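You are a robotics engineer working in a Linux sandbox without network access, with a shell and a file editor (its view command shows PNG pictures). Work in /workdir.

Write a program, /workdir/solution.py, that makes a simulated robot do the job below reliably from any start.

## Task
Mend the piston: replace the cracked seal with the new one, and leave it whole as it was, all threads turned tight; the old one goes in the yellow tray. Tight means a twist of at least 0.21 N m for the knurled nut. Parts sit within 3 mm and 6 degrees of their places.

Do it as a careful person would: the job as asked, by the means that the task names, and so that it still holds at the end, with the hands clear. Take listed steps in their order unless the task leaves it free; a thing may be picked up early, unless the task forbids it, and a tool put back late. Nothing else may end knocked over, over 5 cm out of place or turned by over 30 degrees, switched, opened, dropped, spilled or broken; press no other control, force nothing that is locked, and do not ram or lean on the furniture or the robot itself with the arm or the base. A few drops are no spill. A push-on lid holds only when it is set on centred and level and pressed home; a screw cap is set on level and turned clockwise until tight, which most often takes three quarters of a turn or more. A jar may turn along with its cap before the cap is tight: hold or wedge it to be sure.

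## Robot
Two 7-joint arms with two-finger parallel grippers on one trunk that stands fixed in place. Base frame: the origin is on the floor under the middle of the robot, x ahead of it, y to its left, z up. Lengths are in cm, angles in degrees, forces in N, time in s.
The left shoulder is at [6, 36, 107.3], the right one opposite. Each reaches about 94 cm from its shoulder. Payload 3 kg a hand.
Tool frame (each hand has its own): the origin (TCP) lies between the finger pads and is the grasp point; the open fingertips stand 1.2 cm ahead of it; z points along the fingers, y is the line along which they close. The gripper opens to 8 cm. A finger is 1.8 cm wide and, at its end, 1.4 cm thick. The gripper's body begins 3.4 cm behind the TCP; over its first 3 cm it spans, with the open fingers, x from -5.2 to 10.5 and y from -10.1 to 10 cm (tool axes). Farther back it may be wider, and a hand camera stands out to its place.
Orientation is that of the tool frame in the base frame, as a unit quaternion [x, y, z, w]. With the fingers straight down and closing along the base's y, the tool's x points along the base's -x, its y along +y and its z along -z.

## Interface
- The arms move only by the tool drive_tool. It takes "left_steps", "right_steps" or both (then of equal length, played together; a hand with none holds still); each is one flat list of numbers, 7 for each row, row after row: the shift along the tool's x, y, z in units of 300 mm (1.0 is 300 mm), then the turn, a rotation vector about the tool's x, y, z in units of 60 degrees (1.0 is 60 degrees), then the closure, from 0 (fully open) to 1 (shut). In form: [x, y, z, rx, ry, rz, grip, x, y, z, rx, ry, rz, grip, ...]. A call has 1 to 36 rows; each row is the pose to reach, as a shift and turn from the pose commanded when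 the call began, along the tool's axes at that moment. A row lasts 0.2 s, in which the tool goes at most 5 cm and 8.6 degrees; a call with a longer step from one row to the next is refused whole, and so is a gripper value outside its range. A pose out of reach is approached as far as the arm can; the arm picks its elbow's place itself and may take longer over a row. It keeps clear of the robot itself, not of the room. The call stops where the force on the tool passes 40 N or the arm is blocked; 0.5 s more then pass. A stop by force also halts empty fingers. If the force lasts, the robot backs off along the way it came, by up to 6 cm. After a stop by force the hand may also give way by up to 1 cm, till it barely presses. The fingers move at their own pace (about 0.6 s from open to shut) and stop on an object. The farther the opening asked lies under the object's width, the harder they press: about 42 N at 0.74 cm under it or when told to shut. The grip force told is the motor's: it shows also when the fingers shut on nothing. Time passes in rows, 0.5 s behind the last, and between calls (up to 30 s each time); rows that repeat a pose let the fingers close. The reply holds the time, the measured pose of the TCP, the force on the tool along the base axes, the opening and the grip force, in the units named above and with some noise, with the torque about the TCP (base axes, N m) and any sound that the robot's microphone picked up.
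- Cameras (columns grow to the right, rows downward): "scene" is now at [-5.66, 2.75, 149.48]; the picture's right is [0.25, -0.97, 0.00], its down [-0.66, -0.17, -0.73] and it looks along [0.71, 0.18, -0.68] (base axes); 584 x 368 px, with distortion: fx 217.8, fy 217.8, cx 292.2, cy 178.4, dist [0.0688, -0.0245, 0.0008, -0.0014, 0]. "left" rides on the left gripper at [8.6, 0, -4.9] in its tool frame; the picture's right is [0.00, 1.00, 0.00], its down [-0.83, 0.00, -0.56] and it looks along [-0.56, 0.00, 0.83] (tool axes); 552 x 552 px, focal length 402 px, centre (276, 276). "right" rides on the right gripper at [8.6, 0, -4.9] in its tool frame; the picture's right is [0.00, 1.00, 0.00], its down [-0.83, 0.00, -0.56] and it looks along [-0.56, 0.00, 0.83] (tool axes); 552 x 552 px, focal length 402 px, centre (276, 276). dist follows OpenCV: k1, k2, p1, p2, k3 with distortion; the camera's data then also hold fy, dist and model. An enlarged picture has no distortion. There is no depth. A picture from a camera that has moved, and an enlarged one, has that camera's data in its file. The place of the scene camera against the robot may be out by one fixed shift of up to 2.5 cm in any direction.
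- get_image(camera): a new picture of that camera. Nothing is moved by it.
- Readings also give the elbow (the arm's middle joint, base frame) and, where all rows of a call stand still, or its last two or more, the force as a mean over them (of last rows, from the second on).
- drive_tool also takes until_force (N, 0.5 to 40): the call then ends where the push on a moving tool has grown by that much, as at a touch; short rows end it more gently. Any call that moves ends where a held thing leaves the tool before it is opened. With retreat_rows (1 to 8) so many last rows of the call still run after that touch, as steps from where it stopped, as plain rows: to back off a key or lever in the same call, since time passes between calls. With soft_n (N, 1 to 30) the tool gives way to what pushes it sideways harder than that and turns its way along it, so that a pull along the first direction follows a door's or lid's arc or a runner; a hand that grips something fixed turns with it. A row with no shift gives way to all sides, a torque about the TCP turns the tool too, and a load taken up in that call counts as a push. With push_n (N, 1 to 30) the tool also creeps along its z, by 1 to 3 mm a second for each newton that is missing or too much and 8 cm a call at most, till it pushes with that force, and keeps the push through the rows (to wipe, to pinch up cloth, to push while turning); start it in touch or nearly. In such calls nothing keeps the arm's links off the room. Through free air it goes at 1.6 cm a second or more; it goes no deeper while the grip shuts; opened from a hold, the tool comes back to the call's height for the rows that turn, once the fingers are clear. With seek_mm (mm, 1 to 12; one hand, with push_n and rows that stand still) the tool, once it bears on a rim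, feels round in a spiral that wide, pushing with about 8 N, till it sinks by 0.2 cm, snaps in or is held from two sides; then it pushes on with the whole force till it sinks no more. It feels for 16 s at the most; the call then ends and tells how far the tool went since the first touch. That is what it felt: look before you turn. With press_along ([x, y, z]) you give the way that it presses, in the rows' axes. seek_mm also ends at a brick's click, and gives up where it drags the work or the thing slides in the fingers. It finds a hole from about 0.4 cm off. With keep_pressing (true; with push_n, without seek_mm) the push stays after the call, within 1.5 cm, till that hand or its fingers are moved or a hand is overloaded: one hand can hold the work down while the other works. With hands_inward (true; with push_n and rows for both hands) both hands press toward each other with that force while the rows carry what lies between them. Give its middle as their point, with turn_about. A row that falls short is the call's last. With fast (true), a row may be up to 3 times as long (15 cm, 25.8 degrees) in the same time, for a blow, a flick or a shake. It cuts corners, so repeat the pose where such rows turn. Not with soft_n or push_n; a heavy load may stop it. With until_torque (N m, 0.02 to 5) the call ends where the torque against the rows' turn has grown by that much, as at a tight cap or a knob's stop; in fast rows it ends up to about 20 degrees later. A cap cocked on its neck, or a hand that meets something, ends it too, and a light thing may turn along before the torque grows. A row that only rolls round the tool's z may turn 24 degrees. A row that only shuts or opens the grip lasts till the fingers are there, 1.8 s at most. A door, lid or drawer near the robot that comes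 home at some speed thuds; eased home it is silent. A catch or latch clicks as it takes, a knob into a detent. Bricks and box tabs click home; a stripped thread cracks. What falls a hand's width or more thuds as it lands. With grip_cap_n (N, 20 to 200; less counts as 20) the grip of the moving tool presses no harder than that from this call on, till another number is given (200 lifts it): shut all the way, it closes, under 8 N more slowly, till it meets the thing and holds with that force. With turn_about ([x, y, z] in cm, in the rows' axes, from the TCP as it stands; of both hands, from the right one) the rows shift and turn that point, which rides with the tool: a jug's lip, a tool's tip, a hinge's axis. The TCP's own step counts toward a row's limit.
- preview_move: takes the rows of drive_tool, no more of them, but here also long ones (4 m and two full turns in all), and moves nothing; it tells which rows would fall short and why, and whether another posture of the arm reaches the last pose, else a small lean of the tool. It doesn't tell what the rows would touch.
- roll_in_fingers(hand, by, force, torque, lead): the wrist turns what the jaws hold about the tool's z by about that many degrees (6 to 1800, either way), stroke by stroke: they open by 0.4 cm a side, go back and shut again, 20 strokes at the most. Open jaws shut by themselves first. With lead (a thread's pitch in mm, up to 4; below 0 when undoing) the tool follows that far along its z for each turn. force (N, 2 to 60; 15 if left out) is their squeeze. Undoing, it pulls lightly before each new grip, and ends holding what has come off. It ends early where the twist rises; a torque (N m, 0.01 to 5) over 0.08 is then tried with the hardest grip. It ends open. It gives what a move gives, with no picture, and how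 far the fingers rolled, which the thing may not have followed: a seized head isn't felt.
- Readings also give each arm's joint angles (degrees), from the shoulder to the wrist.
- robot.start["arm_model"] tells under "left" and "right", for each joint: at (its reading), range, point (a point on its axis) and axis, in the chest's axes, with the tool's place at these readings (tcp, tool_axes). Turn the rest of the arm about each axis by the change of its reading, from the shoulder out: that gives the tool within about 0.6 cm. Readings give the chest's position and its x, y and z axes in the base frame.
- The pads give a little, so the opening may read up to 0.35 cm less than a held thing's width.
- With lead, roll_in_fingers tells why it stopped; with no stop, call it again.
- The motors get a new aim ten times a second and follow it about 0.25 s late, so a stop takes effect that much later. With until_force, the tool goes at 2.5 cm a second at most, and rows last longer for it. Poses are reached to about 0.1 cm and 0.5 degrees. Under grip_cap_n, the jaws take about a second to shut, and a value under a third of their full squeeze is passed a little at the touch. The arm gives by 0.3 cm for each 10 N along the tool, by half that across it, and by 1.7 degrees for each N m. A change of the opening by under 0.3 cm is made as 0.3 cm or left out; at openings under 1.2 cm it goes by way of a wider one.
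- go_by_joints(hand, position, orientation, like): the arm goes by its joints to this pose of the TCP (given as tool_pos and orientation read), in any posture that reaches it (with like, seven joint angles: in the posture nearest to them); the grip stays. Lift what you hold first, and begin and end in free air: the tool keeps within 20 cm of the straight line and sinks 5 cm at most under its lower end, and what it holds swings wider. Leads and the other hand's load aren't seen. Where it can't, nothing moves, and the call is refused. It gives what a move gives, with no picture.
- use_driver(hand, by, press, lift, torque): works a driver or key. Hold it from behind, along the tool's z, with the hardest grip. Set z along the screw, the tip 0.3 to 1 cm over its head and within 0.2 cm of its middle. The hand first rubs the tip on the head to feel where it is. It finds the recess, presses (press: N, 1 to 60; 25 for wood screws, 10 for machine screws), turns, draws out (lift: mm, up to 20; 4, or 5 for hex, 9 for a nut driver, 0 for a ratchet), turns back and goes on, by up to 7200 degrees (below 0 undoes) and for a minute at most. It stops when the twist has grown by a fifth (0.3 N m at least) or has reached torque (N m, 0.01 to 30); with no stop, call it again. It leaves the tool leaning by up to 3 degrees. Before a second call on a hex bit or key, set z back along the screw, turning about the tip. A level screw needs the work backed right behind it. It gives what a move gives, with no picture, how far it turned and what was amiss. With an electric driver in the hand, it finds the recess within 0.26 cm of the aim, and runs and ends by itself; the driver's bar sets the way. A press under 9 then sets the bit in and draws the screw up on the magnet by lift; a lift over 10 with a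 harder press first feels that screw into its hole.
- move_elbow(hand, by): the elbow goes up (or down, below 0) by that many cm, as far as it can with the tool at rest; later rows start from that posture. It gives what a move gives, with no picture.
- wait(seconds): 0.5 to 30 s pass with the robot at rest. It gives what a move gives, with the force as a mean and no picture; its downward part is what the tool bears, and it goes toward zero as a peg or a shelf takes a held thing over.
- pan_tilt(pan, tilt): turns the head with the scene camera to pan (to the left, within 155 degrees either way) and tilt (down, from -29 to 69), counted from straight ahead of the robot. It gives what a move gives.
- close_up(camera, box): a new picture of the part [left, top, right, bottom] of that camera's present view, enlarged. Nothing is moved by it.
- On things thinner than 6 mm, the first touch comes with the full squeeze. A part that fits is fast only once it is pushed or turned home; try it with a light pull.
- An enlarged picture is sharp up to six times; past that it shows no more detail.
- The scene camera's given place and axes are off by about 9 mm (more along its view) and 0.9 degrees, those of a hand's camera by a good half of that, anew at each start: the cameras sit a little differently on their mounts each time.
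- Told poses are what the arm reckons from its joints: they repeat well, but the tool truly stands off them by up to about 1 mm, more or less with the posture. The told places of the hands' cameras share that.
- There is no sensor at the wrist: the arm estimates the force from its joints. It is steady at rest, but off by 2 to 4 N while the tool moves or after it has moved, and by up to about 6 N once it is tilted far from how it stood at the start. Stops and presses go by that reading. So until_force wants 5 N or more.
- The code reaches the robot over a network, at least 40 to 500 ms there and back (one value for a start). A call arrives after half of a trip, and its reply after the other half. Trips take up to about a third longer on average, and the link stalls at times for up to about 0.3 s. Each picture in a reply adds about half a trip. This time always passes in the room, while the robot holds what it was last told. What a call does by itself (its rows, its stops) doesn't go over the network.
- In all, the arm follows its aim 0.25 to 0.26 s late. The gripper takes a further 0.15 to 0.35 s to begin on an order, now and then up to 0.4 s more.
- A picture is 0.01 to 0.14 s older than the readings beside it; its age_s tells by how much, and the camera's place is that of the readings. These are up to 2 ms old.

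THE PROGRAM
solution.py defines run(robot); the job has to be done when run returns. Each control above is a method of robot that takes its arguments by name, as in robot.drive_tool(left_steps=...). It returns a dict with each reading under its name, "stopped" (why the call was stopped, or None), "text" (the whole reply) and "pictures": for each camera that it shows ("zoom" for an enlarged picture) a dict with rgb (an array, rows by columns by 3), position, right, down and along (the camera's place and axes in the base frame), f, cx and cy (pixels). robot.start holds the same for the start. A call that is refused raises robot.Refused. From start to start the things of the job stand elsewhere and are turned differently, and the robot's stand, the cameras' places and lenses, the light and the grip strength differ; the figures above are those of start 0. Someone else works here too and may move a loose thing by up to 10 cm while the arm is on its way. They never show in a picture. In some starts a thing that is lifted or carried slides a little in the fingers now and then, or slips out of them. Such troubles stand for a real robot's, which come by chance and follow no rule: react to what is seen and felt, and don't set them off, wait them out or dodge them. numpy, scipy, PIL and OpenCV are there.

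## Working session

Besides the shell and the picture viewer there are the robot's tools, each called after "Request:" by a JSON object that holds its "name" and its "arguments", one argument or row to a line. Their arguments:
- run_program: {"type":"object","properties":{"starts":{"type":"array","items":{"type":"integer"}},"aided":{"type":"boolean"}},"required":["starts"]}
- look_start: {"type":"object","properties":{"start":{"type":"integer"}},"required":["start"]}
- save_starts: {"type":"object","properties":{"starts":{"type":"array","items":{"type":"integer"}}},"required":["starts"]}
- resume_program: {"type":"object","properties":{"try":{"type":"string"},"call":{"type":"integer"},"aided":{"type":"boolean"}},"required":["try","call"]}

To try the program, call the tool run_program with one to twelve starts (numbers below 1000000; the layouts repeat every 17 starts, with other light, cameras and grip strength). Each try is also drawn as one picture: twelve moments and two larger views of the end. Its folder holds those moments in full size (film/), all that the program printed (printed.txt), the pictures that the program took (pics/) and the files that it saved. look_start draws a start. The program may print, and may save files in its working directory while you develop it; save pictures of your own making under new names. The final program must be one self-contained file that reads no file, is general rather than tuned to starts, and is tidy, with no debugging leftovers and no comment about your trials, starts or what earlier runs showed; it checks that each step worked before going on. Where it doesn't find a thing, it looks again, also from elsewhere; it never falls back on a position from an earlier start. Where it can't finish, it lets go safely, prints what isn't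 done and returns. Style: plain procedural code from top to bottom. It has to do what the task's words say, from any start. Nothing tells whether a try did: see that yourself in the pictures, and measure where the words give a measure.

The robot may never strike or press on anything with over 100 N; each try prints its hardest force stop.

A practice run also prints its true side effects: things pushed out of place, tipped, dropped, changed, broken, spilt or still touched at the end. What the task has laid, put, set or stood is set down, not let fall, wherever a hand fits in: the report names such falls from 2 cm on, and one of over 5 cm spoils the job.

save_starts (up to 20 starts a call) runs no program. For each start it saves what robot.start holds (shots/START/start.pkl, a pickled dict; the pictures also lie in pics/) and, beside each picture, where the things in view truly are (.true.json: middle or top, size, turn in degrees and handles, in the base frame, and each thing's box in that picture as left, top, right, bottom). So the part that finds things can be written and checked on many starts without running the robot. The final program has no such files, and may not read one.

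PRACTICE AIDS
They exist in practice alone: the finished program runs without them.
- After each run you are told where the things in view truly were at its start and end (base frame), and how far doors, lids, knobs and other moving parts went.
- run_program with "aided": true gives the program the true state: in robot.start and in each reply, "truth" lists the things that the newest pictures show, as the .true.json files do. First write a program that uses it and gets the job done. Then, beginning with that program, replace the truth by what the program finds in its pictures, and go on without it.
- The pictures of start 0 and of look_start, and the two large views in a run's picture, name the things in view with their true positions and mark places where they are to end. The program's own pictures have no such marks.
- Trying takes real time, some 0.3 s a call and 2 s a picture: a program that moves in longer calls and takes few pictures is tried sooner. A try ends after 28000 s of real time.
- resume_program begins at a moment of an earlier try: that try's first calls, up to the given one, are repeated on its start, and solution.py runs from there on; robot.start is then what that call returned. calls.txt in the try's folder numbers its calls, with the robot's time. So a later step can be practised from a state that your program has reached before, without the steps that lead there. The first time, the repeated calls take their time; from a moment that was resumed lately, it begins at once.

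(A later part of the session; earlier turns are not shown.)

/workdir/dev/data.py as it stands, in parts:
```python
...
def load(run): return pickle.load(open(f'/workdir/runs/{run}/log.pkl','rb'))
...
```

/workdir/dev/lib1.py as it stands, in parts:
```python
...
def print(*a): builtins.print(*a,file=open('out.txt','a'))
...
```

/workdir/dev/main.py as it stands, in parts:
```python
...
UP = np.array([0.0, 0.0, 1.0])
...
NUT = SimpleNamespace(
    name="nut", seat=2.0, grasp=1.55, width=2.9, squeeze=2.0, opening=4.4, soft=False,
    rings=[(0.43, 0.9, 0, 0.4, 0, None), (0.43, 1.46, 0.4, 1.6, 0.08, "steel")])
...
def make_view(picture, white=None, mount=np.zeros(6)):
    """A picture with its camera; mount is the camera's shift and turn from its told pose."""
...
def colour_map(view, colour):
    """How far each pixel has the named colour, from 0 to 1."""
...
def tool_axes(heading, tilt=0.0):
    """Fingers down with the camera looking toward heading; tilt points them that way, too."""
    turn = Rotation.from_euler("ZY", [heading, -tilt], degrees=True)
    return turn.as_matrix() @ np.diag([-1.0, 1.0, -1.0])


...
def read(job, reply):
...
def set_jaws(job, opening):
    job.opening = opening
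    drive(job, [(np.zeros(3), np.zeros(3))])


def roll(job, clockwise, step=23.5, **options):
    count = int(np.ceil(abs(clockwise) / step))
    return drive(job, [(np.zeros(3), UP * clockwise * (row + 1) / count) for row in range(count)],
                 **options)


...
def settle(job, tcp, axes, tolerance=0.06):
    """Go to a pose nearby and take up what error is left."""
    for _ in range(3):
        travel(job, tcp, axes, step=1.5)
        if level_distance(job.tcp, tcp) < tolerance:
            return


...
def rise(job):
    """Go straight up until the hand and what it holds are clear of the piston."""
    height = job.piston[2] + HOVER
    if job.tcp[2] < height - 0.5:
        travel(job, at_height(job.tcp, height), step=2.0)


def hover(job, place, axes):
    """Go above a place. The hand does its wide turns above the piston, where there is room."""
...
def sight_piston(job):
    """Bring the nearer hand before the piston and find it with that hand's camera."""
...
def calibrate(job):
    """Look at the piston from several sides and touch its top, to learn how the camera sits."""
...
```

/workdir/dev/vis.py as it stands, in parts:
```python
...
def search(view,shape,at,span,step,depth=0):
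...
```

```bash
cd /workdir && cat > dev/t21.py <<'E'
import sys, pickle, json, glob
sys.path.insert(0,'dev')
from main import *
from PIL import Image
def near(run,t):
    calls=[l.split() for l in open(run+'/calls.txt')]
    fs=[f for f in sorted(glob.glob(run+'/pics/*.png')) if 'zoom' not in f and 'scene' not in f]
    return fs
ims=[]
import os
for run,idx in (('runs/013_start3',None),('runs/013_start1',None),('runs/013_start14',None)):
    print(run,[os.path.basename(f)[:3] for f in near(run,0)])
E
python dev/t21.py
```

```text
runs/013_start3 ['000', '000', '006', '041', '043', '045', '048', '050', '052', '135', '157', '182', '184', '186', '188', '190', '192', '207', '214', '217', '219', '221', '223', '225', '227', '253', '259', '262', '265', '267', '269', '271', '273', '297', '303', '306', '308', '311', '313', '315', '317', '338', '345']
runs/013_start1 ['000', '000', '006', '040', '042', '044', '047', '049', '051', '135', '155', '177', '179', '182', '185', '187', '189', '191', '193', '196', '201', '205', '207', '209', '211', '213', '215', '221', '227', '240', '242', '244', '246', '248', '250']
runs/013_start14 ['000', '000', '008', '041', '043', '046', '048', '050', '052', '133', '154', '174', '179']
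```

```bash
cd /workdir && cat > dev/t21.py <<'E'
import sys, pickle, json, glob
sys.path.insert(0,'dev')
from main import *
from PIL import Image
ims=[]
for f in ['runs/013_start3/pics/207_right.png','runs/013_start3/pics/214_right.png','runs/013_start1/pics/177_right.png','runs/013_start14/pics/174_left.png']:
    p=json.load(open(f[:-3]+'json')); p['rgb']=np.array(Image.open(f).convert('RGB'))
    v=make_view(p)
    e=colour_map(v,'yellow')
    ims.append(np.vstack([p['rgb'],np.dstack([e*255]*3).astype(np.uint8)]))
Image.fromarray(np.hstack(ims)).resize((1656,828)).save('/tmp/m.png')
E
python dev/t21.py
```

```text
(no output)
```

View /tmp/m.png

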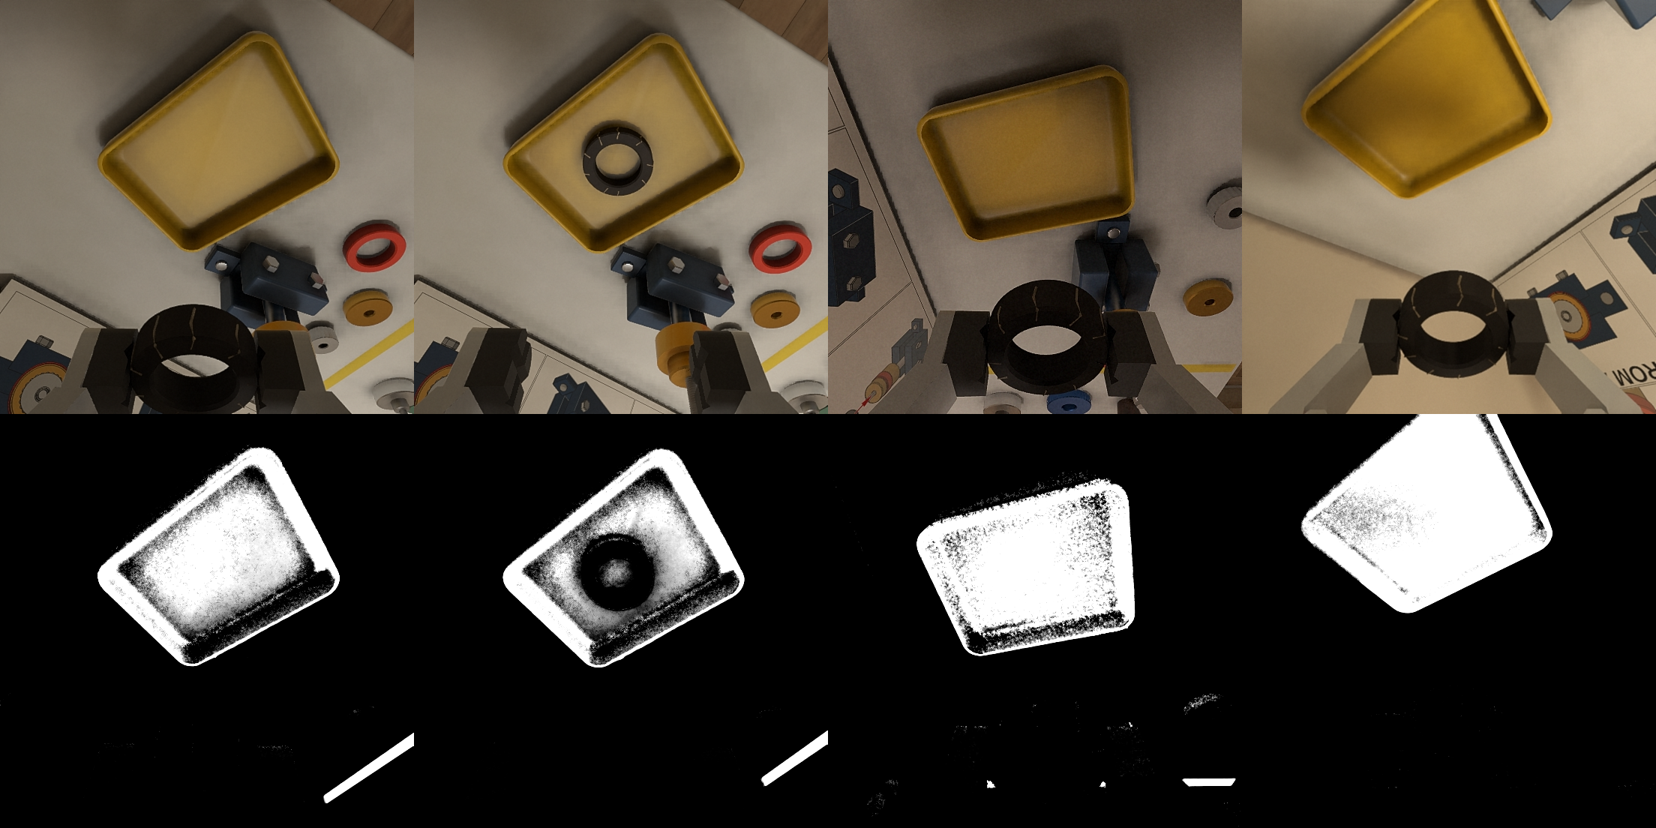

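```bash
cd /workdir && for s in 1 2 4 5 7 8 9 11 13; do echo -n "S$s screw: "; grep ' screw ' runs/013_start$s/out.txt | awk '{printf "%s(%d) ", $4, $5}'; echo -n " tighten: "; grep ' tighten [0-9-]' runs/013_start$s/out.txt | awk '{printf "%d%s ", $3, ($4=="None"?"":"*")}'; echo -n " final "; grep ' fit ' runs/013_start$s/out.txt | tail -1 | cut -c18-90; done; python - <<'E'
import re,glob,collections
q=collections.defaultdict(list)
for f in glob.glob('/workdir/runs/013_start*/out.txt'):
    for l in open(f):
        m=re.search(r'fit \d+ (.*?) \[.* lean ([\d.]+) q ([\d.]+)',l)
        if m: q[m[1]].append(float(m[3]))
for k,v in q.items(): v=sorted(v); print(k,len(v),[x for x in v if x<0.52],'max',v[-1])
E
grep -h 'mount' runs/013_start*/out.txt | awk 'NR%2==0' | cut -c1-110; grep -h ' pick \| spot ' runs/013_start*/out.txt | grep pick | cut -c8-100
```

```text
S1 screw: 0.598(-100) 0.523(-100) 0.478(-100) 0.398(-100) 0.325(-100) 0.266(-100) 0.176(-90) 0.11(-100) 0.037(-100) -0.03(-100) -0.105(-3) -0.133(56)  tighten: 36* 0* 0*  final ut [ 69.95 -26.51  83.57] off [ 0.02 -0.03 -0.54] lean 0.402 q 0.701 
S2 screw: 0.613(-100) 0.545(-100) 0.478(-100) 0.405(-100) 0.341(-65) 0.304(-100) 0.231(-100) 0.149(-100) 0.086(-100) 0.015(-100) -0.051(-58) -0.099(66)  tighten: 1* 1*  final ut [75.26 23.68 83.63] off [ 0.    0.01 -0.52] lean 0.375 q 0.647 
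S4 screw: 0.62(-100) 0.551(42) 0.531(-100) 0.486(-100) 0.397(-100) 0.337(-100) 0.278(-100) 0.206(-100) 0.147(-100) 0.061(-100) -0.006(-100) -0.097(47) -0.111(70)  tighten: 20* 24* 3* 5*  final ut [71.75 27.15 83.54] off [ 0.01 -0.01 -0.53] lean 0.313 q 0.655 
S5 screw: 0.591(-100) 0.53(-100) 0.454(-100) 0.398(-100) 0.312(-100) 0.291(-100) 0.207(-100) 0.131(-100) 0.073(-100) -0.011(-100) -0.084(1) -0.117(70)  tighten: 19* 20* 20* 21* 2* 23* 1* 3*  final ut [ 69.95 -21.46  83.66] off [ 0.01  0.01 -0.5 ] lean 0.386 q 0.686 
S7 screw: 0.636(-100) 0.567(-100) 0.502(-101) 0.429(-100) 0.35(-100) 0.297(-100) 0.24(-100) 0.187(-100) 0.089(51) 0.074(-100) -0.017(53) -0.023(-100) -0.089(36) -0.105(65)  tighten: 24* 1* 4*  final ut [71.74 27.14 83.56] off [ 0.    0.   -0.53] lean 0.57 q 0.685 
S8 screw: 0.652(-100) 0.555(-100) 0.482(-100) 0.44(-100) 0.362(-100) 0.306(-100) 0.23(-100) 0.167(-100) 0.079(-100) 0.03(-100) -0.062(-100) -0.078(86)  tighten: 0* 1*  final ut [ 69.86 -21.45  83.55] off [ 0.03 -0.02 -0.53] lean 0.596 q 0.697 
S9 screw: 0.581(-100) 0.543(-100) 0.455(-100) 0.373(-100) 0.307(-100) 0.234(-100) 0.156(-100) 0.102(20) 0.085(-100) 0.008(-101) -0.029(-100) -0.128(-100) -0.143(69)  tighten: 15* 15*  final ut [71.76 27.16 83.56] off [ 0.02  0.02 -0.53] lean 0.506 q 0.652 
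S11 screw: 0.606(-100) 0.532(-100) 0.497(-100) 0.427(-101) 0.358(-100) 0.29(-100) 0.205(-100) 0.153(-100) 0.061(-100) -0.002(-100) -0.08(-8) -0.107(69)  tighten: 31* 1* 1*  final ut [ 70.08 -21.41  83.68] off [ 0.01  0.05 -0.53] lean 0.445 q 0.701 
S13 screw: 0.608(-100) 0.559(-100) 0.474(-100) 0.43(-100) 0.341(-100) 0.282(-100) 0.192(-100) 0.146(-100) 0.06(-100) -0.006(-100) -0.062(-35) -0.094(-100)  tighten: 16* 4*  final ut [75.3  23.67 83.61] off [-0.01  0.   -0.52] lean 0.243 q 0.694 
nut 182 [0.201, 0.265, 0.514] max 0.766
crown disc 60 [0.416, 0.503] max 0.782
old seal 50 [0.0, 0.003, 0.103, 0.127, 0.129, 0.136, 0.148, 0.153, 0.154, 0.159, 0.164, 0.165, 0.167, 0.2, 0.203, 0.203, 0.213, 0.217, 0.469] max 0.626
new seal 38 [0.0, 0.505] max 0.651
  37.3 mount [ 69.93 -26.49  81.61] [-0.42  0.08  0.74] [ 0.06  0.34 -0.37] 0.544 
 513.1     @ [ 69.98 -26.55  85.15] F [-1.9, 2.5, 0.2] Tz 0.1 w 2.86 18.5 ['stopped in row 6 (right hand): the
 534.4     @ [ 69.91 -26.53  85.16] F [-1.3, 2.5, 1.6] Tz 0.19 w 2.82 38.1 ['stopped in row 20 (right hand): t
 539.6     @ [ 69.94 -26.56  85.18] F [-1.1, 0.0, 2.9] Tz 0.14 w 2.82 30.5 ['stopped in row 2 (right hand): th
 544.8     @ [ 70.   -26.52  85.19] F [-1.7, 0.5, 0.8] Tz 0.25 w 2.82 38.1 ['stopped in row 2 (right hand): th
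  36.3 mount [ 70.07 -21.46  81.57] [ 0.11  0.4  -0.08] [ 0.01 -0.02 -0.26] 0.628 {'new': ([68.7, -5.0, 74.5],
 703.0     @ [ 70.13 -21.5   85.22] F [3.6, -0.8, 0.1] Tz 0.09 w 2.87 17.2 ['stopped in row 7 (right hand): th
 725.9     @ [ 70.01 -21.5   85.28] F [0.4, -2.6, 0.2] Tz 0.2 w 2.87 31.7 ['stopped in row 17 (right hand): th
 732.2     @ [ 70.11 -21.46  85.26] F [1.9, 1.1, 0.9] Tz 0.05 w 2.9 35.0 ['stopped in row 3 (right hand): the 
 737.3     @ [ 70.11 -21.45  85.27] F [0.9, -0.3, 0.6] Tz 0.09 w 2.9 32.1 ['stopped in row 3 (right hand): the
  37.3 mount [75.31 23.67 81.53] [-0.12  0.27  0.69] [-0.24 -0.29 -0.14] 0.562 {'new': ([77.1, 33.1, 74.5], 14
 348.0     @ [75.32 23.63 85.91] F [-1.6, 2.1, -0.4] Tz 0.11 w 2.95 23.4 ['stopped in row 7 (left hand): the t
 472.0     @ [75.32 23.68 85.18] F [-2.1, 2.1, 0.6] Tz -0.06 w 2.81 37.4 ['stopped in row 10 (left hand): the 
 477.1     @ [75.32 23.68 85.18] F [-1.2, 0.7, -0.7] Tz 0.11 w 2.9 39.8 ['stopped in row 3 (left hand): the to
  30.8 mount [75.32 23.62 81.64] [-0.16  0.25 -0.22] [0.21 0.13 0.13] 0.659 {'new': ([66.2, 22.6, 74.5], 161.0
  39.6 mount [75.26 23.68 81.71] [ 0.16 -0.32  0.69] [ 0.08  0.26 -0.04] 0.595 {'new': ([66.5, 16.2, 74.5], -1
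 444.4     @ [75.3  23.71 85.55] F [1.4, 0.9, -1.5] Tz 0.04 w 2.85 18.9 ['stopped in row 9 (left hand): the to
 515.0     @ [75.26 23.61 85.08] F [2.2, -2.2, 0.4] Tz 0.22 w 2.88 16.6 ['stopped in row 3 (left hand): the to
 526.7 tighten 1.379 stopped in row 3 (left hand): the torque grew by the amount asked; the commanded pose is 
 532.0 tighten 1.037 stopped in row 2 (left hand): the torque grew by the amount asked; the commanded pose is 
  40.5 mount [ 69.97 -21.55  81.62] [ 0.27 -0.36  1.12] [-0.18 -0.14 -0.68] 0.598 
  37.6 mount [71.74 27.16 81.57] [-0.09  0.25  0.15] [0.21 0.41 0.4 ] 0.642 
 345.7     @ [71.81 27.21 85.76] F [-0.7, -1.2, -0.2] Tz 0.06 w 2.93 17.3 ['stopped in row 3 (left hand): the 
 441.5     @ [71.74 27.12 84.94] F [0.3, -1.1, 0.4] Tz 0.09 w 2.9 9.6 ['stopped in row 3 (left hand): the torq
 454.2 tighten 20.313 stopped in row 12 (left hand): the torque grew by the amount asked; the commanded pose i
 462.1 tighten 24.918 stopped in row 14 (left hand): the torque grew by the amount asked; the commanded pose i
 467.2 tighten 3.227 stopped in row 3 (left hand): the torque grew by the amount asked; the commanded pose is 
 472.2 tighten 5.749 stopped in row 4 (left hand): the torque grew by the amount asked; the commanded pose is 
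  45.5 mount [ 69.94 -21.47  81.67] [-0.06  0.25  0.4 ] [ 0.39  0.41 -0.44] 0.763 
 511.9     @ [ 70.04 -21.49  85.21] F [-0.9, -2.6, 1.9] Tz 0.27 w 2.89 22.4 ['stopped in row 2 (right hand): t
 525.5 tighten 19.773 stopped in row 11 (right hand): the torque grew by the amount asked; the commanded pose 
 533.0 tighten 20.115 stopped in row 12 (right hand): the torque grew by the amount asked; the commanded pose 
 541.5 tighten 20.485 stopped in row 12 (right hand): the torque grew by the amount asked; the commanded pose 
 549.4 tighten 21.066 stopped in row 13 (right hand): the torque grew by the amount asked; the commanded pose 
 555.2 tighten 2.03 stopped in row 3 (right hand): the torque grew by the amount asked; the commanded pose is 
 562.8 tighten 23.121 stopped in row 14 (right hand): the torque grew by the amount asked; the commanded pose 
 568.7 tighten 1.559 stopped in row 3 (right hand): the torque grew by the amount asked; the commanded pose is
 574.4 tighten 3.196 stopped in row 3 (right hand): the torque grew by the amount asked; the commanded pose is
  36.7 mount [75.3  23.71 81.49] [-0.09 -0.42  0.47] [-0.   -0.84 -0.57] 0.679 
  43.6 mount [71.73 27.14 81.6 ] [0.43 0.1  0.58] [-0.49  0.27 -0.  ] 0.598 
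 465.0     @ [71.77 27.18 85.26] F [1.2, -0.8, 0.7] Tz 0.28 w 2.96 19.2 ['stopped in row 3 (left hand): the to
 490.1     @ [71.72 27.1  85.04] F [0.0, -1.3, 1.3] Tz 0.13 w 2.92 19.1 ['stopped in row 3 (left hand): the to
 504.2 tighten 24.69 stopped in row 14 (left hand): the torque grew by the amount asked; the commanded pose is
 509.6 tighten 1.836 stopped in row 3 (left hand): the torque grew by the amount asked; the commanded pose is 
 515.3 tighten 4.366 stopped in row 3 (left hand): the torque grew by the amount asked; the commanded pose is 
  43.5 mount [ 69.83 -21.43  81.57] [-0.05  0.37  0.43] [ 0.17 -0.42 -0.32] 0.625 
 698.9     @ [ 69.95 -21.45  85.15] F [4.1, -4.8, -0.7] Tz 0.12 w 2.9 18.8 ['stopped in row 2 (right hand): th
 710.1 tighten 0.944 stopped in row 3 (right hand): the torque grew by the amount asked; the commanded pose is
 715.3 tighten 1.417 stopped in row 3 (right hand): the torque grew by the amount asked; the commanded pose is
  40.5 mount [71.74 27.13 81.6 ] [ 0.14 -0.24  1.29] [-0.12  0.16  0.45] 0.565 
 440.1     @ [71.66 27.03 85.04] F [-3.2, -1.9, 1.1] Tz 0.12 w 2.93 16.0 ['stopped in row 3 (left hand): the t
 452.3 tighten 15.141 stopped in row 9 (left hand): the torque grew by the amount asked; the commanded pose is
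 460.5 tighten 15.839 stopped in row 10 (left hand): the torque grew by the amount asked; the commanded pose i
pick new seal [ 69.18 -13.74  74.01] room 1.991 (-69, 0)
pick new seal [74.18 -9.24 74.01] room 1.887 (13, 0)
pick crown disc [ 59.99 -22.67  74.01] room 2.094 (-5, 0)
pick nut [ 61.87 -33.12  74.01] room 2.148 (14, 0)
pick old seal [ 61.31 -33.71  74.11] room 0.726 (50, 0)
pick old seal [ 61.56 -33.71  74.11] room 0.695 (50, 0)
pick old seal [ 61.81 -33.71  74.11] room 0.715 (-60, 0)
pick new seal [68.81 -5.21 74.11] room 1.981 (-27, 0)
pick crown disc [ 64.43 -12.55  74.11] room 1.882 (-91, 0)
pick nut [ 60.31 -18.21  74.11] room 2.236 (-15, 0)
pick new seal [77.06 32.92 74.03] room 0.939 (47, 0)
pick crown disc [65.1  26.   74.03] room 2.229 (0, 0)
pick nut [67.04 17.36 74.03] room 2.347 (43, 0)
pick new seal [66.51 16.18 74.05] room 1.998 (32, 0)
pick crown disc [60.88 21.74 74.05] room 2.553 (-4, 0)
pick nut [76.89 11.31 74.05] room 2.256 (-29, 0)
pick old seal [ 62.47 -30.8   74.02] room 0.262 (-7, 0)
pick old seal [ 62.47 -31.05  74.02] room 0.589 (12, 0)
pick old seal [ 62.22 -30.8   74.02] room 0.893 (23, 0)
pick new seal [81.49 16.91 73.97] room 1.851 (4, 9)
pick crown disc [69.64 14.81 73.97] room 2.479 (-51, 0)
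pick nut [63.81 20.34 73.97] room 2.212 (53, 0)
pick new seal [ 62.69 -14.72  74.07] room 1.778 (-52, 0)
pick crown disc [ 69.29 -10.87  74.07] room 2.059 (-91, 0)
pick nut [ 59.62 -23.8   74.07] room 2.578 (0, 0)
pick new seal [61.48 27.14 74.  ] room 1.7 (-21, 9)
pick crown disc [69.85 37.4  74.  ] room 1.808 (-71, 0)
pick nut [69.74 14.91 74.  ] room 2.121 (-50, 0)
pick old seal [ 77.08 -36.68  73.97] room 0.054 (6, 0)
pick old seal [ 77.33 -37.18  73.97] room 0.282 (16, 0)
pick old seal [ 77.33 -36.93  73.97] room 0.308 (-84, 0)
pick new seal [ 69.08 -11.68  73.97] room 1.915 (-92, 0)
pick crown disc [ 62.23 -31.35  73.97] room 1.984 (62, 0)
pick nut [ 59.78 -18.31  73.97] room 2.298 (-15, 0)
pick new seal [64.99 20.88 74.  ] room 0.738 (74, 0)
pick crown disc [57.47 24.42 74.  ] room 2.049 (-5, 0)
pick nut [61.78 30.5  74.  ] room 1.992 (-8, 0)
```

```bash
cd /workdir && for s in 5 8 4; do echo S$s; t=$(grep ' screw ' runs/013_start$s/out.txt | tail -2 | head -1 | awk '{print $1-1}'); awk -v a=$t '$1>=a' runs/013_start$s/out.txt | grep '@\|screw\|fit' | sed -e 's/stopped in //' -e 's/(.* hand): the torque grew by the amount asked//' | cut -c1-170;  done; awk '$1>=505' runs/013_start5/trace.txt | sed -e 's/el \[[^F]*F/F/' | cut -c1-150
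```

```text
S5
 503.8     @ [ 70.   -21.5   85.23] F [-0.2, -1.3, 0.6] Tz 0.25 w 2.85 11.2 ['row 6 '] {'knu': ([70.0, -21.5, 84.4], -164.0, 0)}
 503.8 screw 10 -0.084 1.962 11.2 
 508.5   fit 37 nut [ 69.93 -21.45  83.55] off [-0.01  0.02 -0.03] lean 0.333 q 0.722 
 511.9     @ [ 70.04 -21.49  85.21] F [-0.9, -2.6, 1.9] Tz 0.27 w 2.89 22.4 ['row 2 '] {'knu': ([70.0, -21.5, 84.4], -165.0, 0)}
 511.9 screw 11 -0.117 70.476 22.4 
 515.7   fit 38 nut [ 69.91 -21.45  83.58] off [-0.01 -0.    0.03] lean 0.313 q 0.716 
 525.5     @ [ 69.95 -21.51  85.22] F [1.3, 0.1, -1.3] Tz 0.03 w 2.81 34.6 ['row 11 '] {'knu': ([70.0, -21.5, 84.4], -166.0, 0)}
 533.0     @ [ 69.96 -21.51  85.28] F [1.2, -1.1, -0.9] Tz -0.14 w 2.81 34.2 ['row 12 '] {'knu': ([70.0, -21.5, 84.4], -167.0, 0)}
 541.5     @ [ 70.   -21.49  85.23] F [1.3, -1.3, 0.7] Tz -0.22 w 2.81 33.8 ['row 12 '] 
 549.4     @ [ 69.99 -21.49  85.25] F [-0.1, -1.6, 1.0] Tz -0.12 w 2.81 33.7 ['row 13 '] {'knu': ([70.0, -21.5, 84.4], -168.0, 0)}
 555.2     @ [ 69.96 -21.52  85.21] F [0.9, -1.1, 0.2] Tz -0.16 w 2.93 38.6 ['row 3 '] 
 562.8     @ [ 69.97 -21.49  85.23] F [0.1, -1.5, -0.5] Tz -0.23 w 2.81 41.0 ['row 14 '] {'knu': ([70.0, -21.5, 84.4], -170.0, 0)}
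 568.7     @ [ 69.92 -21.55  85.24] F [-0.4, -0.9, 0.2] Tz -0.04 w 2.93 38.0 ['row 3 '] 
 574.4     @ [ 69.96 -21.52  85.24] F [0.6, -0.5, -0.4] Tz -0.07 w 2.93 37.7 ['row 3 '] 
 579.3   fit 39 nut [ 69.95 -21.46  83.66] off [ 0.01  0.01 -0.5 ] lean 0.386 q 0.686 
S8
 690.8     @ [ 69.95 -21.4   85.11] F [0.5, 1.0, -1.5] Tz 0.19 w 2.93 22.4 ['row 9 '] {'knu': ([70.0, -21.5, 84.4], -2.0, 0)}
 690.8 screw 10 -0.062 -100.412 22.4 
 695.8   fit 49 nut [ 69.85 -21.44  83.5 ] off [-0.01  0.   -0.02] lean 0.515 q 0.743 
 698.9     @ [ 69.95 -21.45  85.15] F [4.1, -4.8, -0.7] Tz 0.12 w 2.9 18.8 ['row 2 '] {'knu': ([70.0, -21.5, 84.4], -3.0, 0)}
 698.9 screw 11 -0.078 86.239 18.8 
 703.0   fit 50 nut [ 69.86 -21.45  83.48] off [ 0.02 -0.01 -0.01] lean 0.497 q 0.748 
 710.1     @ [ 69.84 -21.53  85.11] F [0.7, 0.2, -0.6] Tz -0.29 w 2.83 31.8 ['row 3 '] {'knu': ([70.0, -21.5, 84.4], -4.0, 0)}
 715.3     @ [ 69.9  -21.5   85.13] F [0.2, -1.0, -0.1] Tz -0.25 w 2.83 30.8 ['row 3 '] 
 720.1   fit 51 nut [ 69.86 -21.45  83.55] off [ 0.03 -0.02 -0.53] lean 0.596 q 0.697 
S4
 436.2     @ [71.77 27.2  85.08] F [1.7, 1.4, 2.2] Tz 0.0 w 2.84 18.3 ['row 4 '] {'knu': ([71.8, 27.2, 84.4], -69.0, 0)}
 436.2 screw 11 -0.097 47.591 18.3 
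 439.1   fit 38 nut [71.77 27.15 83.46] off [-0.01  0.   -0.01] lean 0.084 q 0.652 
 441.5     @ [71.74 27.12 84.94] F [0.3, -1.1, 0.4] Tz 0.09 w 2.9 9.6 ['row 3 '] {'knu': ([71.8, 27.2, 84.4], -76.0, 0)}
 441.5 screw 12 -0.111 70.593 9.6 
 444.6   fit 39 nut [71.79 27.15 83.45] off [ 0.02 -0.   -0.01] lean 0.108 q 0.682 
 454.2     @ [71.69 27.22 85.09] F [0.2, 1.0, 1.0] Tz -0.25 w 2.83 28.6 ['row 12 '] {'knu': ([71.8, 27.2, 84.4], -79.0, 0)}
 462.1     @ [71.78 27.2  85.11] F [0.1, -0.8, 1.8] Tz 0.04 w 2.86 29.0 ['row 14 '] {'knu': ([71.8, 27.2, 84.4], -81.0, 0)}
 467.2     @ [71.73 27.19 85.12] F [0.9, -0.5, -0.2] Tz -0.27 w 2.93 34.3 ['row 3 '] 
 472.2     @ [71.74 27.19 85.13] F [0.1, 0.8, 0.7] Tz -0.02 w 2.93 31.1 ['row 4 '] 
 476.4   fit 40 nut [71.75 27.15 83.54] off [ 0.01 -0.01 -0.53] lean 0.313 q 0.655 
 505.2 r [ 70.01 -21.52  85.22] sw 2 F [0.5, -1.4, -0.1] T [0.14, -0.09, 0.01] w 4.33 0.0 
 507.0 r [ 70.02 -21.5   85.26] sw 101 F [0.4, 0.4, -0.7] T [-0.03, -0.09, 0.11] w 4.33 0.0 
 508.5 r [ 69.93 -21.51  85.17] sw 100 F [0.1, -0.6, 0.6] T [0.1, -0.01, 0.06] w 4.33 0.0 
 510.5 r [ 70.02 -21.46  85.17] sw 100 F [2.4, -2.2, 0.7] T [0.19, -0.33, 0.29] w 2.93 24.8 
 511.9 r [ 70.04 -21.49  85.21] sw 70 F [-0.9, -2.6, 1.9] T [-0.02, 0.02, 0.27] w 2.89 22.4 stopped in row 2 (right hand): the torque grew by the amou
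 513.3 r [ 70.05 -21.41  85.19] sw 70 F [1.1, -0.9, 0.0] T [0.18, 0.2, 0.12] w 4.37 0.1 
 514.5 r [ 70.03 -21.38  85.14] sw 101 F [-0.4, -1.2, -1.5] T [0.12, -0.13, 0.0] w 4.37 0.0 
 515.7 r [ 69.95 -21.52  85.17] sw 100 F [0.4, -0.6, -0.6] T [0.12, 0.04, 0.14] w 4.37 0.0 
 517.4 r [ 69.95 -21.5   85.16] sw 100 F [0.4, -0.6, -0.6] T [0.11, 0.03, 0.14] w 4.37 0.1 
 520.6 r [ 69.94 -21.47  85.19] sw 20 F [-0.3, -1.0, 0.4] T [0.15, -0.09, 0.19] w 4.37 0.0 
 522.0 r [ 69.97 -21.53  85.19] sw 20 F [0.5, -2.6, -0.1] T [-0.03, -0.26, 0.31] w 2.93 39.8 
 525.5 r [ 69.95 -21.51  85.22] sw 0 F [1.3, 0.1, -1.3] T [0.0, -0.07, 0.03] w 2.81 34.6 stopped in row 11 (right hand): the torque grew by the amoun
 526.9 r [ 69.95 -21.51  85.22] sw 0 F [0.6, 0.4, -1.4] T [0.01, 0.0, 0.02] w 4.41 0.0 
 528.5 r [ 69.94 -21.49  85.27] sw 20 F [0.8, -0.6, -0.2] T [0.06, -0.05, 0.04] w 4.41 0.1 
 529.9 r [ 69.97 -21.53  85.28] sw 20 F [1.0, -2.2, 0.5] T [0.25, 0.04, 0.15] w 2.93 38.1 
 533.0 r [ 69.96 -21.51  85.28] sw -0 F [1.2, -1.1, -0.9] T [0.29, -0.05, -0.14] w 2.81 34.2 stopped in row 12 (right hand): the torque grew by the am
 534.4 r [ 69.96 -21.5   85.28] sw -0 F [0.4, -0.5, -0.8] T [0.07, -0.09, 0.08] w 4.41 0.1 
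 536.0 r [ 69.98 -21.48  85.21] sw 20 F [-1.3, -1.0, 0.3] T [0.12, -0.19, 0.04] w 4.41 0.1 
 537.5 r [ 70.   -21.5   85.22] sw 20 F [-0.4, -1.8, 0.9] T [0.38, -0.12, 0.18] w 2.93 38.2 
 541.5 r [ 70.   -21.49  85.23] sw -0 F [1.3, -1.3, 0.7] T [0.14, -0.02, -0.22] w 2.81 33.8 stopped in row 12 (right hand): the torque grew by the amo
 542.7 r [ 70.   -21.49  85.23] sw -0 F [0.5, -0.9, 0.8] T [0.14, 0.02, 0.05] w 4.41 0.1 
 544.3 r [ 69.98 -21.47  85.25] sw 20 F [0.3, -0.9, -0.4] T [0.15, 0.0, 0.17] w 4.41 0.1 
 545.8 r [ 70.   -21.5   85.25] sw 20 F [0.3, -1.9, -1.0] T [-0.01, -0.14, 0.36] w 2.93 38.4 
 549.4 r [ 69.99 -21.49  85.25] sw -1 F [-0.1, -1.6, 1.0] T [0.16, 0.07, -0.12] w 2.81 33.7 stopped in row 13 (right hand): the torque grew by the amo
 550.9 r [ 69.99 -21.49  85.25] sw -1 F [0.3, -1.4, 0.3] T [0.14, -0.02, 0.11] w 4.41 0.1 
 552.5 r [ 69.93 -21.46  85.19] sw 20 F [-0.2, -0.8, -0.3] T [0.25, -0.04, 0.07] w 4.41 0.1 
 553.9 r [ 69.97 -21.52  85.19] sw 20 F [0.2, -3.2, -0.1] T [0.34, -0.04, 0.29] w 2.93 38.2 
 555.2 r [ 69.96 -21.52  85.21] sw 18 F [0.9, -1.1, 0.2] T [0.01, -0.09, -0.16] w 2.93 38.6 stopped in row 3 (right hand): the torque grew by the amou
 556.6 r [ 69.96 -21.52  85.21] sw 19 F [-0.4, -0.1, 0.1] T [0.01, -0.07, 0.05] w 4.45 0.1 
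 557.8 r [ 69.97 -21.51  85.22] sw 20 F [0.2, -0.9, 0.5] T [0.06, -0.04, 0.11] w 4.45 0.1 
 559.4 r [ 69.97 -21.52  85.23] sw 20 F [0.2, -1.2, 0.9] T [0.18, 0.02, 0.29] w 2.93 37.5 
 562.8 r [ 69.97 -21.49  85.23] sw -3 F [0.1, -1.5, -0.5] T [0.28, -0.02, -0.23] w 2.81 41.0 stopped in row 14 (right hand): the torque grew by the am
 564.2 r [ 69.97 -21.49  85.23] sw -3 F [-0.5, -1.6, -0.5] T [0.26, -0.03, 0.06] w 4.41 0.0 
 566.0 r [ 69.91 -21.46  85.25] sw 20 F [-0.1, -0.5, -0.5] T [0.06, -0.06, 0.0] w 4.41 0.0 
 567.4 r [ 69.96 -21.54  85.24] sw 20 F [1.5, -2.5, -1.0] T [0.24, 0.05, 0.07] w 2.93 37.9 
 568.7 r [ 69.92 -21.55  85.24] sw 19 F [-0.4, -0.9, 0.2] T [0.07, -0.08, -0.04] w 2.93 38.0 stopped in row 3 (right hand): the torque grew by the amo
 570.1 r [ 69.92 -21.55  85.24] sw 19 F [-0.3, -0.1, -0.6] T [0.06, -0.18, 0.11] w 4.41 0.1 
 571.5 r [ 69.96 -21.46  85.25] sw 20 F [-0.2, 0.5, 0.9] T [0.01, -0.04, 0.06] w 4.41 0.0 
 572.9 r [ 70.   -21.51  85.25] sw 20 F [1.3, -2.3, 0.2] T [0.34, 0.07, 0.2] w 2.93 37.5 
 574.4 r [ 69.96 -21.52  85.24] sw 17 F [0.6, -0.5, -0.4] T [-0.14, -0.17, -0.07] w 2.93 37.7 stopped in row 3 (right hand): the torque grew by the am
 575.7 r [ 69.96 -21.52  85.24] sw 17 F [0.2, -0.4, -0.5] T [0.06, -0.06, 0.09] w 4.45 0.0 
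 577.1 r [ 69.99 -21.53  88.25] sw 17 F [-0.1, 0.1, -0.5] T [-0.03, -0.04, 0.08] w 4.45 0.0 
 578.1 r [ 69.99 -21.53  88.25] sw 17 F [-0.1, 0.0, -0.7] T [-0.03, -0.03, 0.08] w 4.45 0.0 
 579.3 r [ 69.89 -21.49  88.28] sw 17 F [-0.2, -0.9, -1.4] T [0.14, -0.05, 0.11] w 4.45 0.1 
 581.3 r [ 69.92 -21.46  88.29] sw 17 F [0.3, 0.4, -1.0] T [-0.04, -0.04, -0.01] w 5.62 0.0 
 583.4 r [ 58.22 -24.12 102.35] sw 0 F [-0.4, 0.1, -0.7] T [0.0, -0.06, 0.14] w 5.62 0.1 
```

```bash
cd /workdir && cat > /tmp/exp.py <<'E'

def run(robot):
    job = SimpleNamespace(robot=robot, reply=robot.start, opening=8.0, heading=0.0, piston=None,
                          mount=np.zeros(6), held=None, views=[], left_at={}, table=74.0)
    sight_piston(job); calibrate(job)
    def yaw():
        return job.T["knu"][1]
    def tz(): return job.reply[job.hand + "_wrist_torque"][2]
    P = job.piston + (NUT.seat + NUT.grasp) * UP
    def series(sign, n, step, tag):
        set_jaws(job, NUT.opening)
        roll(job, sign*8)
        out = ["%s idle %.2f y%d |" % (tag, tz(), yaw())]
        set_jaws(job, NUT.squeeze)
        out.append("shut %.2f %.2f f%.0f|" % (tz(), job.reply[job.hand + "_gripper_width"], job.reply[job.hand + "_finger_force"]))
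        y0 = yaw()
        for k in range(n):
            roll(job, sign*step)
            out.append("%.2f/%d" % (tz(), yaw()-y0))
        read(job, robot.wait(seconds=1.0)); out.append("wait %.2f" % tz())
        set_jaws(job, NUT.opening); out.append("open %.2f/%d" % (tz(), yaw()-y0))
        builtins.print(" ".join(out), file=open("ser.txt", "a"))
    job.opening = NUT.opening
    hover(job, job.piston, tool_axes(job.heading))
    settle(job, P, tool_axes(job.heading))
    series(-1, 20, 2, "undo")
    series(1, 45, 2, "do")
    series(-1, 20, 2, "undo")
    rise(job)
E
cat dev/main.py /tmp/exp.py > solution.py
```

```text
(no output)
```

Request:
{"name": "run_program", "arguments": {
  "starts": [8,2,4,5,27],
  "aided": true
}}

```text
start 8: the program ran to its end; ended at 150 s after 134 calls; force stops 0; side effects: none; picture: runs/014_start8/film.png
truly, at the start (base frame, cm): new seal middle [69.2, -11.6, 74.5], turned 179.0 degrees; brass crown disc middle [70.0, -21.5, 83.1], turned -90.0 degrees; knurled nut middle [70.0, -21.5, 84.4], turned -90.0 degrees; cracked seal middle [70.0, -21.5, 82.1], turned -90.0 degrees; tray top [76.7, -36.9, 74.4], turned -113.0 degrees; brass pommel middle [57.8, 2.0, 74.9], turned -90.0 degrees; walnut tamper grip middle [64.0, 4.0, 75.8], turned -90.0 degrees; blue levelling collar middle [71.8, 3.0, 74.5], turned -90.0 degrees; yellow tray middle [76.7, -36.9, 75.1], turned -113.0 degrees; tamping disc middle [80.5, 3.3, 77.7], turned -90.0 degrees
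truly, at the end (base frame, cm): new seal middle [69.2, -11.6, 74.5], turned 179.0 degrees; brass crown disc middle [70.0, -21.5, 83.1], turned -90.0 degrees; knurled nut middle [70.0, -21.5, 84.4], turned -98.0 degrees; cracked seal middle [70.0, -21.5, 82.1], turned -90.0 degrees; tray top [76.7, -36.9, 74.4], turned -113.0 degrees; yellow tray middle [76.7, -36.9, 75.1], turned -113.0 degrees; blue levelling collar middle [71.8, 3.0, 74.5], turned -90.0 degrees; walnut tamper grip middle [64.0, 4.0, 75.8], turned -90.0 degrees; brass pommel middle [57.8, 2.0, 74.9], turned -90.0 degrees; tamping disc middle [80.5, 3.3, 77.7], turned -90.0 degrees; leaflet middle [99.5, -27.4, 87.3], turned -91.0 degrees

start 2: the program ran to its end; ended at 164 s after 134 calls; force stops 0; side effects: none; picture: runs/014_start2/film.png
truly, at the start (base frame, cm): new seal middle [66.5, 16.2, 74.5], turned -137.0 degrees; brass crown disc middle [75.3, 23.7, 83.1], turned -45.0 degrees; knurled nut middle [75.3, 23.7, 84.4], turned -45.0 degrees; cracked seal middle [75.3, 23.7, 82.1], turned -45.0 degrees; tray top [67.4, 35.0, 74.4], turned 124.0 degrees; walnut tamper grip middle [53.0, 37.5, 75.8], turned -45.0 degrees; brass pommel middle [50.1, 31.7, 74.9], turned -45.0 degrees; blue levelling collar middle [59.3, 42.3, 74.5], turned -45.0 degrees; red towel middle [37.5, 63.4, 76.2], its own corners [[34.0, 59.0, 74.3], [45.9, 56.8, 75.3], [45.7, 62.0, 74.3], [27.9, 70.1, 74.3]], 22% lying open; tamping disc middle [65.2, 48.6, 77.7], turned -45.0 degrees; yellow tray middle [67.4, 35.0, 75.1], turned 124.0 degrees
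truly, at the end (base frame, cm): new seal middle [66.5, 16.2, 74.5], turned -137.0 degrees; brass crown disc middle [75.3, 23.7, 83.1], turned -45.0 degrees; knurled nut middle [75.3, 23.7, 84.4], turned -49.0 degrees; cracked seal middle [75.3, 23.7, 82.1], turned -45.0 degrees; tray top [67.4, 35.0, 74.4], turned 124.0 degrees; yellow tray middle [67.4, 35.0, 75.1], turned 124.0 degrees; leaflet middle [96.1, 40.2, 87.3], turned -39.0 degrees; blue levelling collar middle [59.3, 42.3, 74.5], turned -45.0 degrees; walnut tamper grip middle [53.0, 37.5, 75.8], turned -45.0 degrees; brass pommel middle [50.1, 31.7, 74.9], turned -45.0 degrees; tamping disc middle [65.2, 48.6, 77.7], turned -45.0 degrees; door middle [47.5, -54.6, 99.9], turned to 0.0 degrees (shut 0.0, open 100.0)
truly, parts that move: door turns from 0 (shut) to 100 (open) degrees: 0 at the start, 0 to 0 on the way, 0 at the end

start 4: the program ran to its end; ended at 126 s after 134 calls; force stops 0; side effects: none; picture: runs/014_start4/film.png
truly, at the start (base frame, cm): new seal middle [81.5, 16.9, 74.5], turned -119.0 degrees; brass crown disc middle [71.8, 27.2, 83.1], turned -45.0 degrees; knurled nut middle [71.8, 27.2, 84.4], turned -45.0 degrees; cracked seal middle [71.8, 27.2, 82.1], turned -45.0 degrees; tray top [66.3, 36.9, 74.4], turned 101.0 degrees; walnut tamper grip middle [49.5, 41.0, 75.8], turned -45.0 degrees; brass pommel middle [46.5, 35.2, 74.9], turned -45.0 degrees; blue levelling collar middle [55.7, 45.8, 74.5], turned -45.0 degrees; red towel middle [34.0, 66.9, 76.2], its own corners [[30.5, 62.5, 74.3], [42.3, 60.3, 75.3], [42.1, 65.5, 74.3], [24.3, 73.6, 74.3]], 22% lying open; tamping disc middle [61.7, 52.2, 77.7], turned -45.0 degrees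; yellow tray middle [66.3, 36.9, 75.1], turned 101.0 degrees
truly, at the end (base frame, cm): new seal middle [81.5, 16.9, 74.5], turned -119.0 degrees; brass crown disc middle [71.8, 27.2, 83.1], turned -45.0 degrees; knurled nut middle [71.8, 27.2, 84.4], turned -47.0 degrees; cracked seal middle [71.8, 27.2, 82.1], turned -45.0 degrees; tray top [66.3, 36.9, 74.4], turned 101.0 degrees; yellow tray middle [66.3, 36.9, 75.1], turned 101.0 degrees; leaflet middle [90.8, 45.4, 87.3], turned -45.0 degrees; door middle [44.0, -51.1, 99.9], turned to 0.0 degrees (shut 0.0, open 100.0); blue levelling collar middle [55.7, 45.8, 74.5], turned -45.0 degrees; walnut tamper grip middle [49.5, 41.0, 75.8], turned -45.0 degrees; brass pommel middle [46.5, 35.2, 74.9], turned -45.0 degrees; tamping disc middle [61.7, 52.2, 77.7], turned -45.0 degrees
truly, parts that move: door turns from 0 (shut) to 100 (open) degrees: 0 at the start, 0 to 0 on the way, 0 at the end

start 5: the program ran to its end; ended at 159 s after 134 calls; force stops 0; side effects: none; picture: runs/014_start5/film.png
truly, at the start (base frame, cm): new seal middle [62.7, -14.7, 74.5], turned 67.0 degrees; brass crown disc middle [70.0, -21.5, 83.1], turned -90.0 degrees; knurled nut middle [70.0, -21.5, 84.4], turned -90.0 degrees; cracked seal middle [70.0, -21.5, 82.1], turned -90.0 degrees; tray top [70.8, -32.2, 74.4], turned -87.0 degrees; brass pommel middle [57.8, 2.0, 74.9], turned -90.0 degrees; walnut tamper grip middle [64.0, 4.0, 75.8], turned -90.0 degrees; yellow tray middle [70.8, -32.2, 75.1], turned -87.0 degrees; blue levelling collar middle [71.8, 3.0, 74.5], turned -90.0 degrees
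truly, at the end (base frame, cm): new seal middle [62.7, -14.7, 74.5], turned 67.0 degrees; brass crown disc middle [70.0, -21.5, 83.1], turned -90.0 degrees; knurled nut middle [70.0, -21.5, 84.4], turned -70.0 degrees; cracked seal middle [70.0, -21.5, 82.1], turned -90.0 degrees; tray top [70.8, -32.2, 74.4], turned -87.0 degrees; yellow tray middle [70.8, -32.2, 75.1], turned -87.0 degrees; leaflet middle [90.8, -22.6, 87.3], turned -86.0 degrees; blue levelling collar middle [71.8, 3.0, 74.5], turned -90.0 degrees; walnut tamper grip middle [64.0, 4.0, 75.8], turned -90.0 degrees; brass pommel middle [57.8, 2.0, 74.9], turned -90.0 degrees; tamping disc middle [80.5, 3.3, 77.7], turned -90.0 degrees

start 27: the program ran to its end; ended at 144 s after 134 calls; force stops 0; side effects: none; picture: runs/014_start27/film.png
truly, at the start (base frame, cm): new seal middle [59.0, -19.4, 74.5], turned 169.0 degrees; brass crown disc middle [70.0, -21.5, 83.1], turned -90.0 degrees; knurled nut middle [70.0, -21.5, 84.4], turned -90.0 degrees; cracked seal middle [70.0, -21.5, 82.1], turned -90.0 degrees; tray top [72.5, -32.3, 74.4], turned -87.0 degrees; walnut tamper grip middle [64.0, 4.0, 75.8], turned -90.0 degrees; brass pommel middle [57.8, 2.0, 74.9], turned -90.0 degrees; blue levelling collar middle [71.8, 3.0, 74.5], turned -90.0 degrees; tamping disc middle [80.5, 3.3, 77.7], turned -90.0 degrees
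truly, at the end (base frame, cm): new seal middle [59.0, -19.4, 74.5], turned 169.0 degrees; brass crown disc middle [70.0, -21.5, 83.1], turned -90.0 degrees; knurled nut middle [70.0, -21.5, 84.4], turned -68.0 degrees; cracked seal middle [70.0, -21.5, 82.1], turned -90.0 degrees; tray top [72.5, -32.3, 74.4], turned -87.0 degrees; yellow tray middle [72.5, -32.3, 75.1], turned -87.0 degrees; leaflet middle [98.2, -18.8, 87.3], turned -89.0 degrees; blue levelling collar middle [71.8, 3.0, 74.5], turned -90.0 degrees; walnut tamper grip middle [64.0, 4.0, 75.8], turned -90.0 degrees; brass pommel middle [57.8, 2.0, 74.9], turned -90.0 degrees; tamping disc middle [80.5, 3.3, 77.7], turned -90.0 degrees
```

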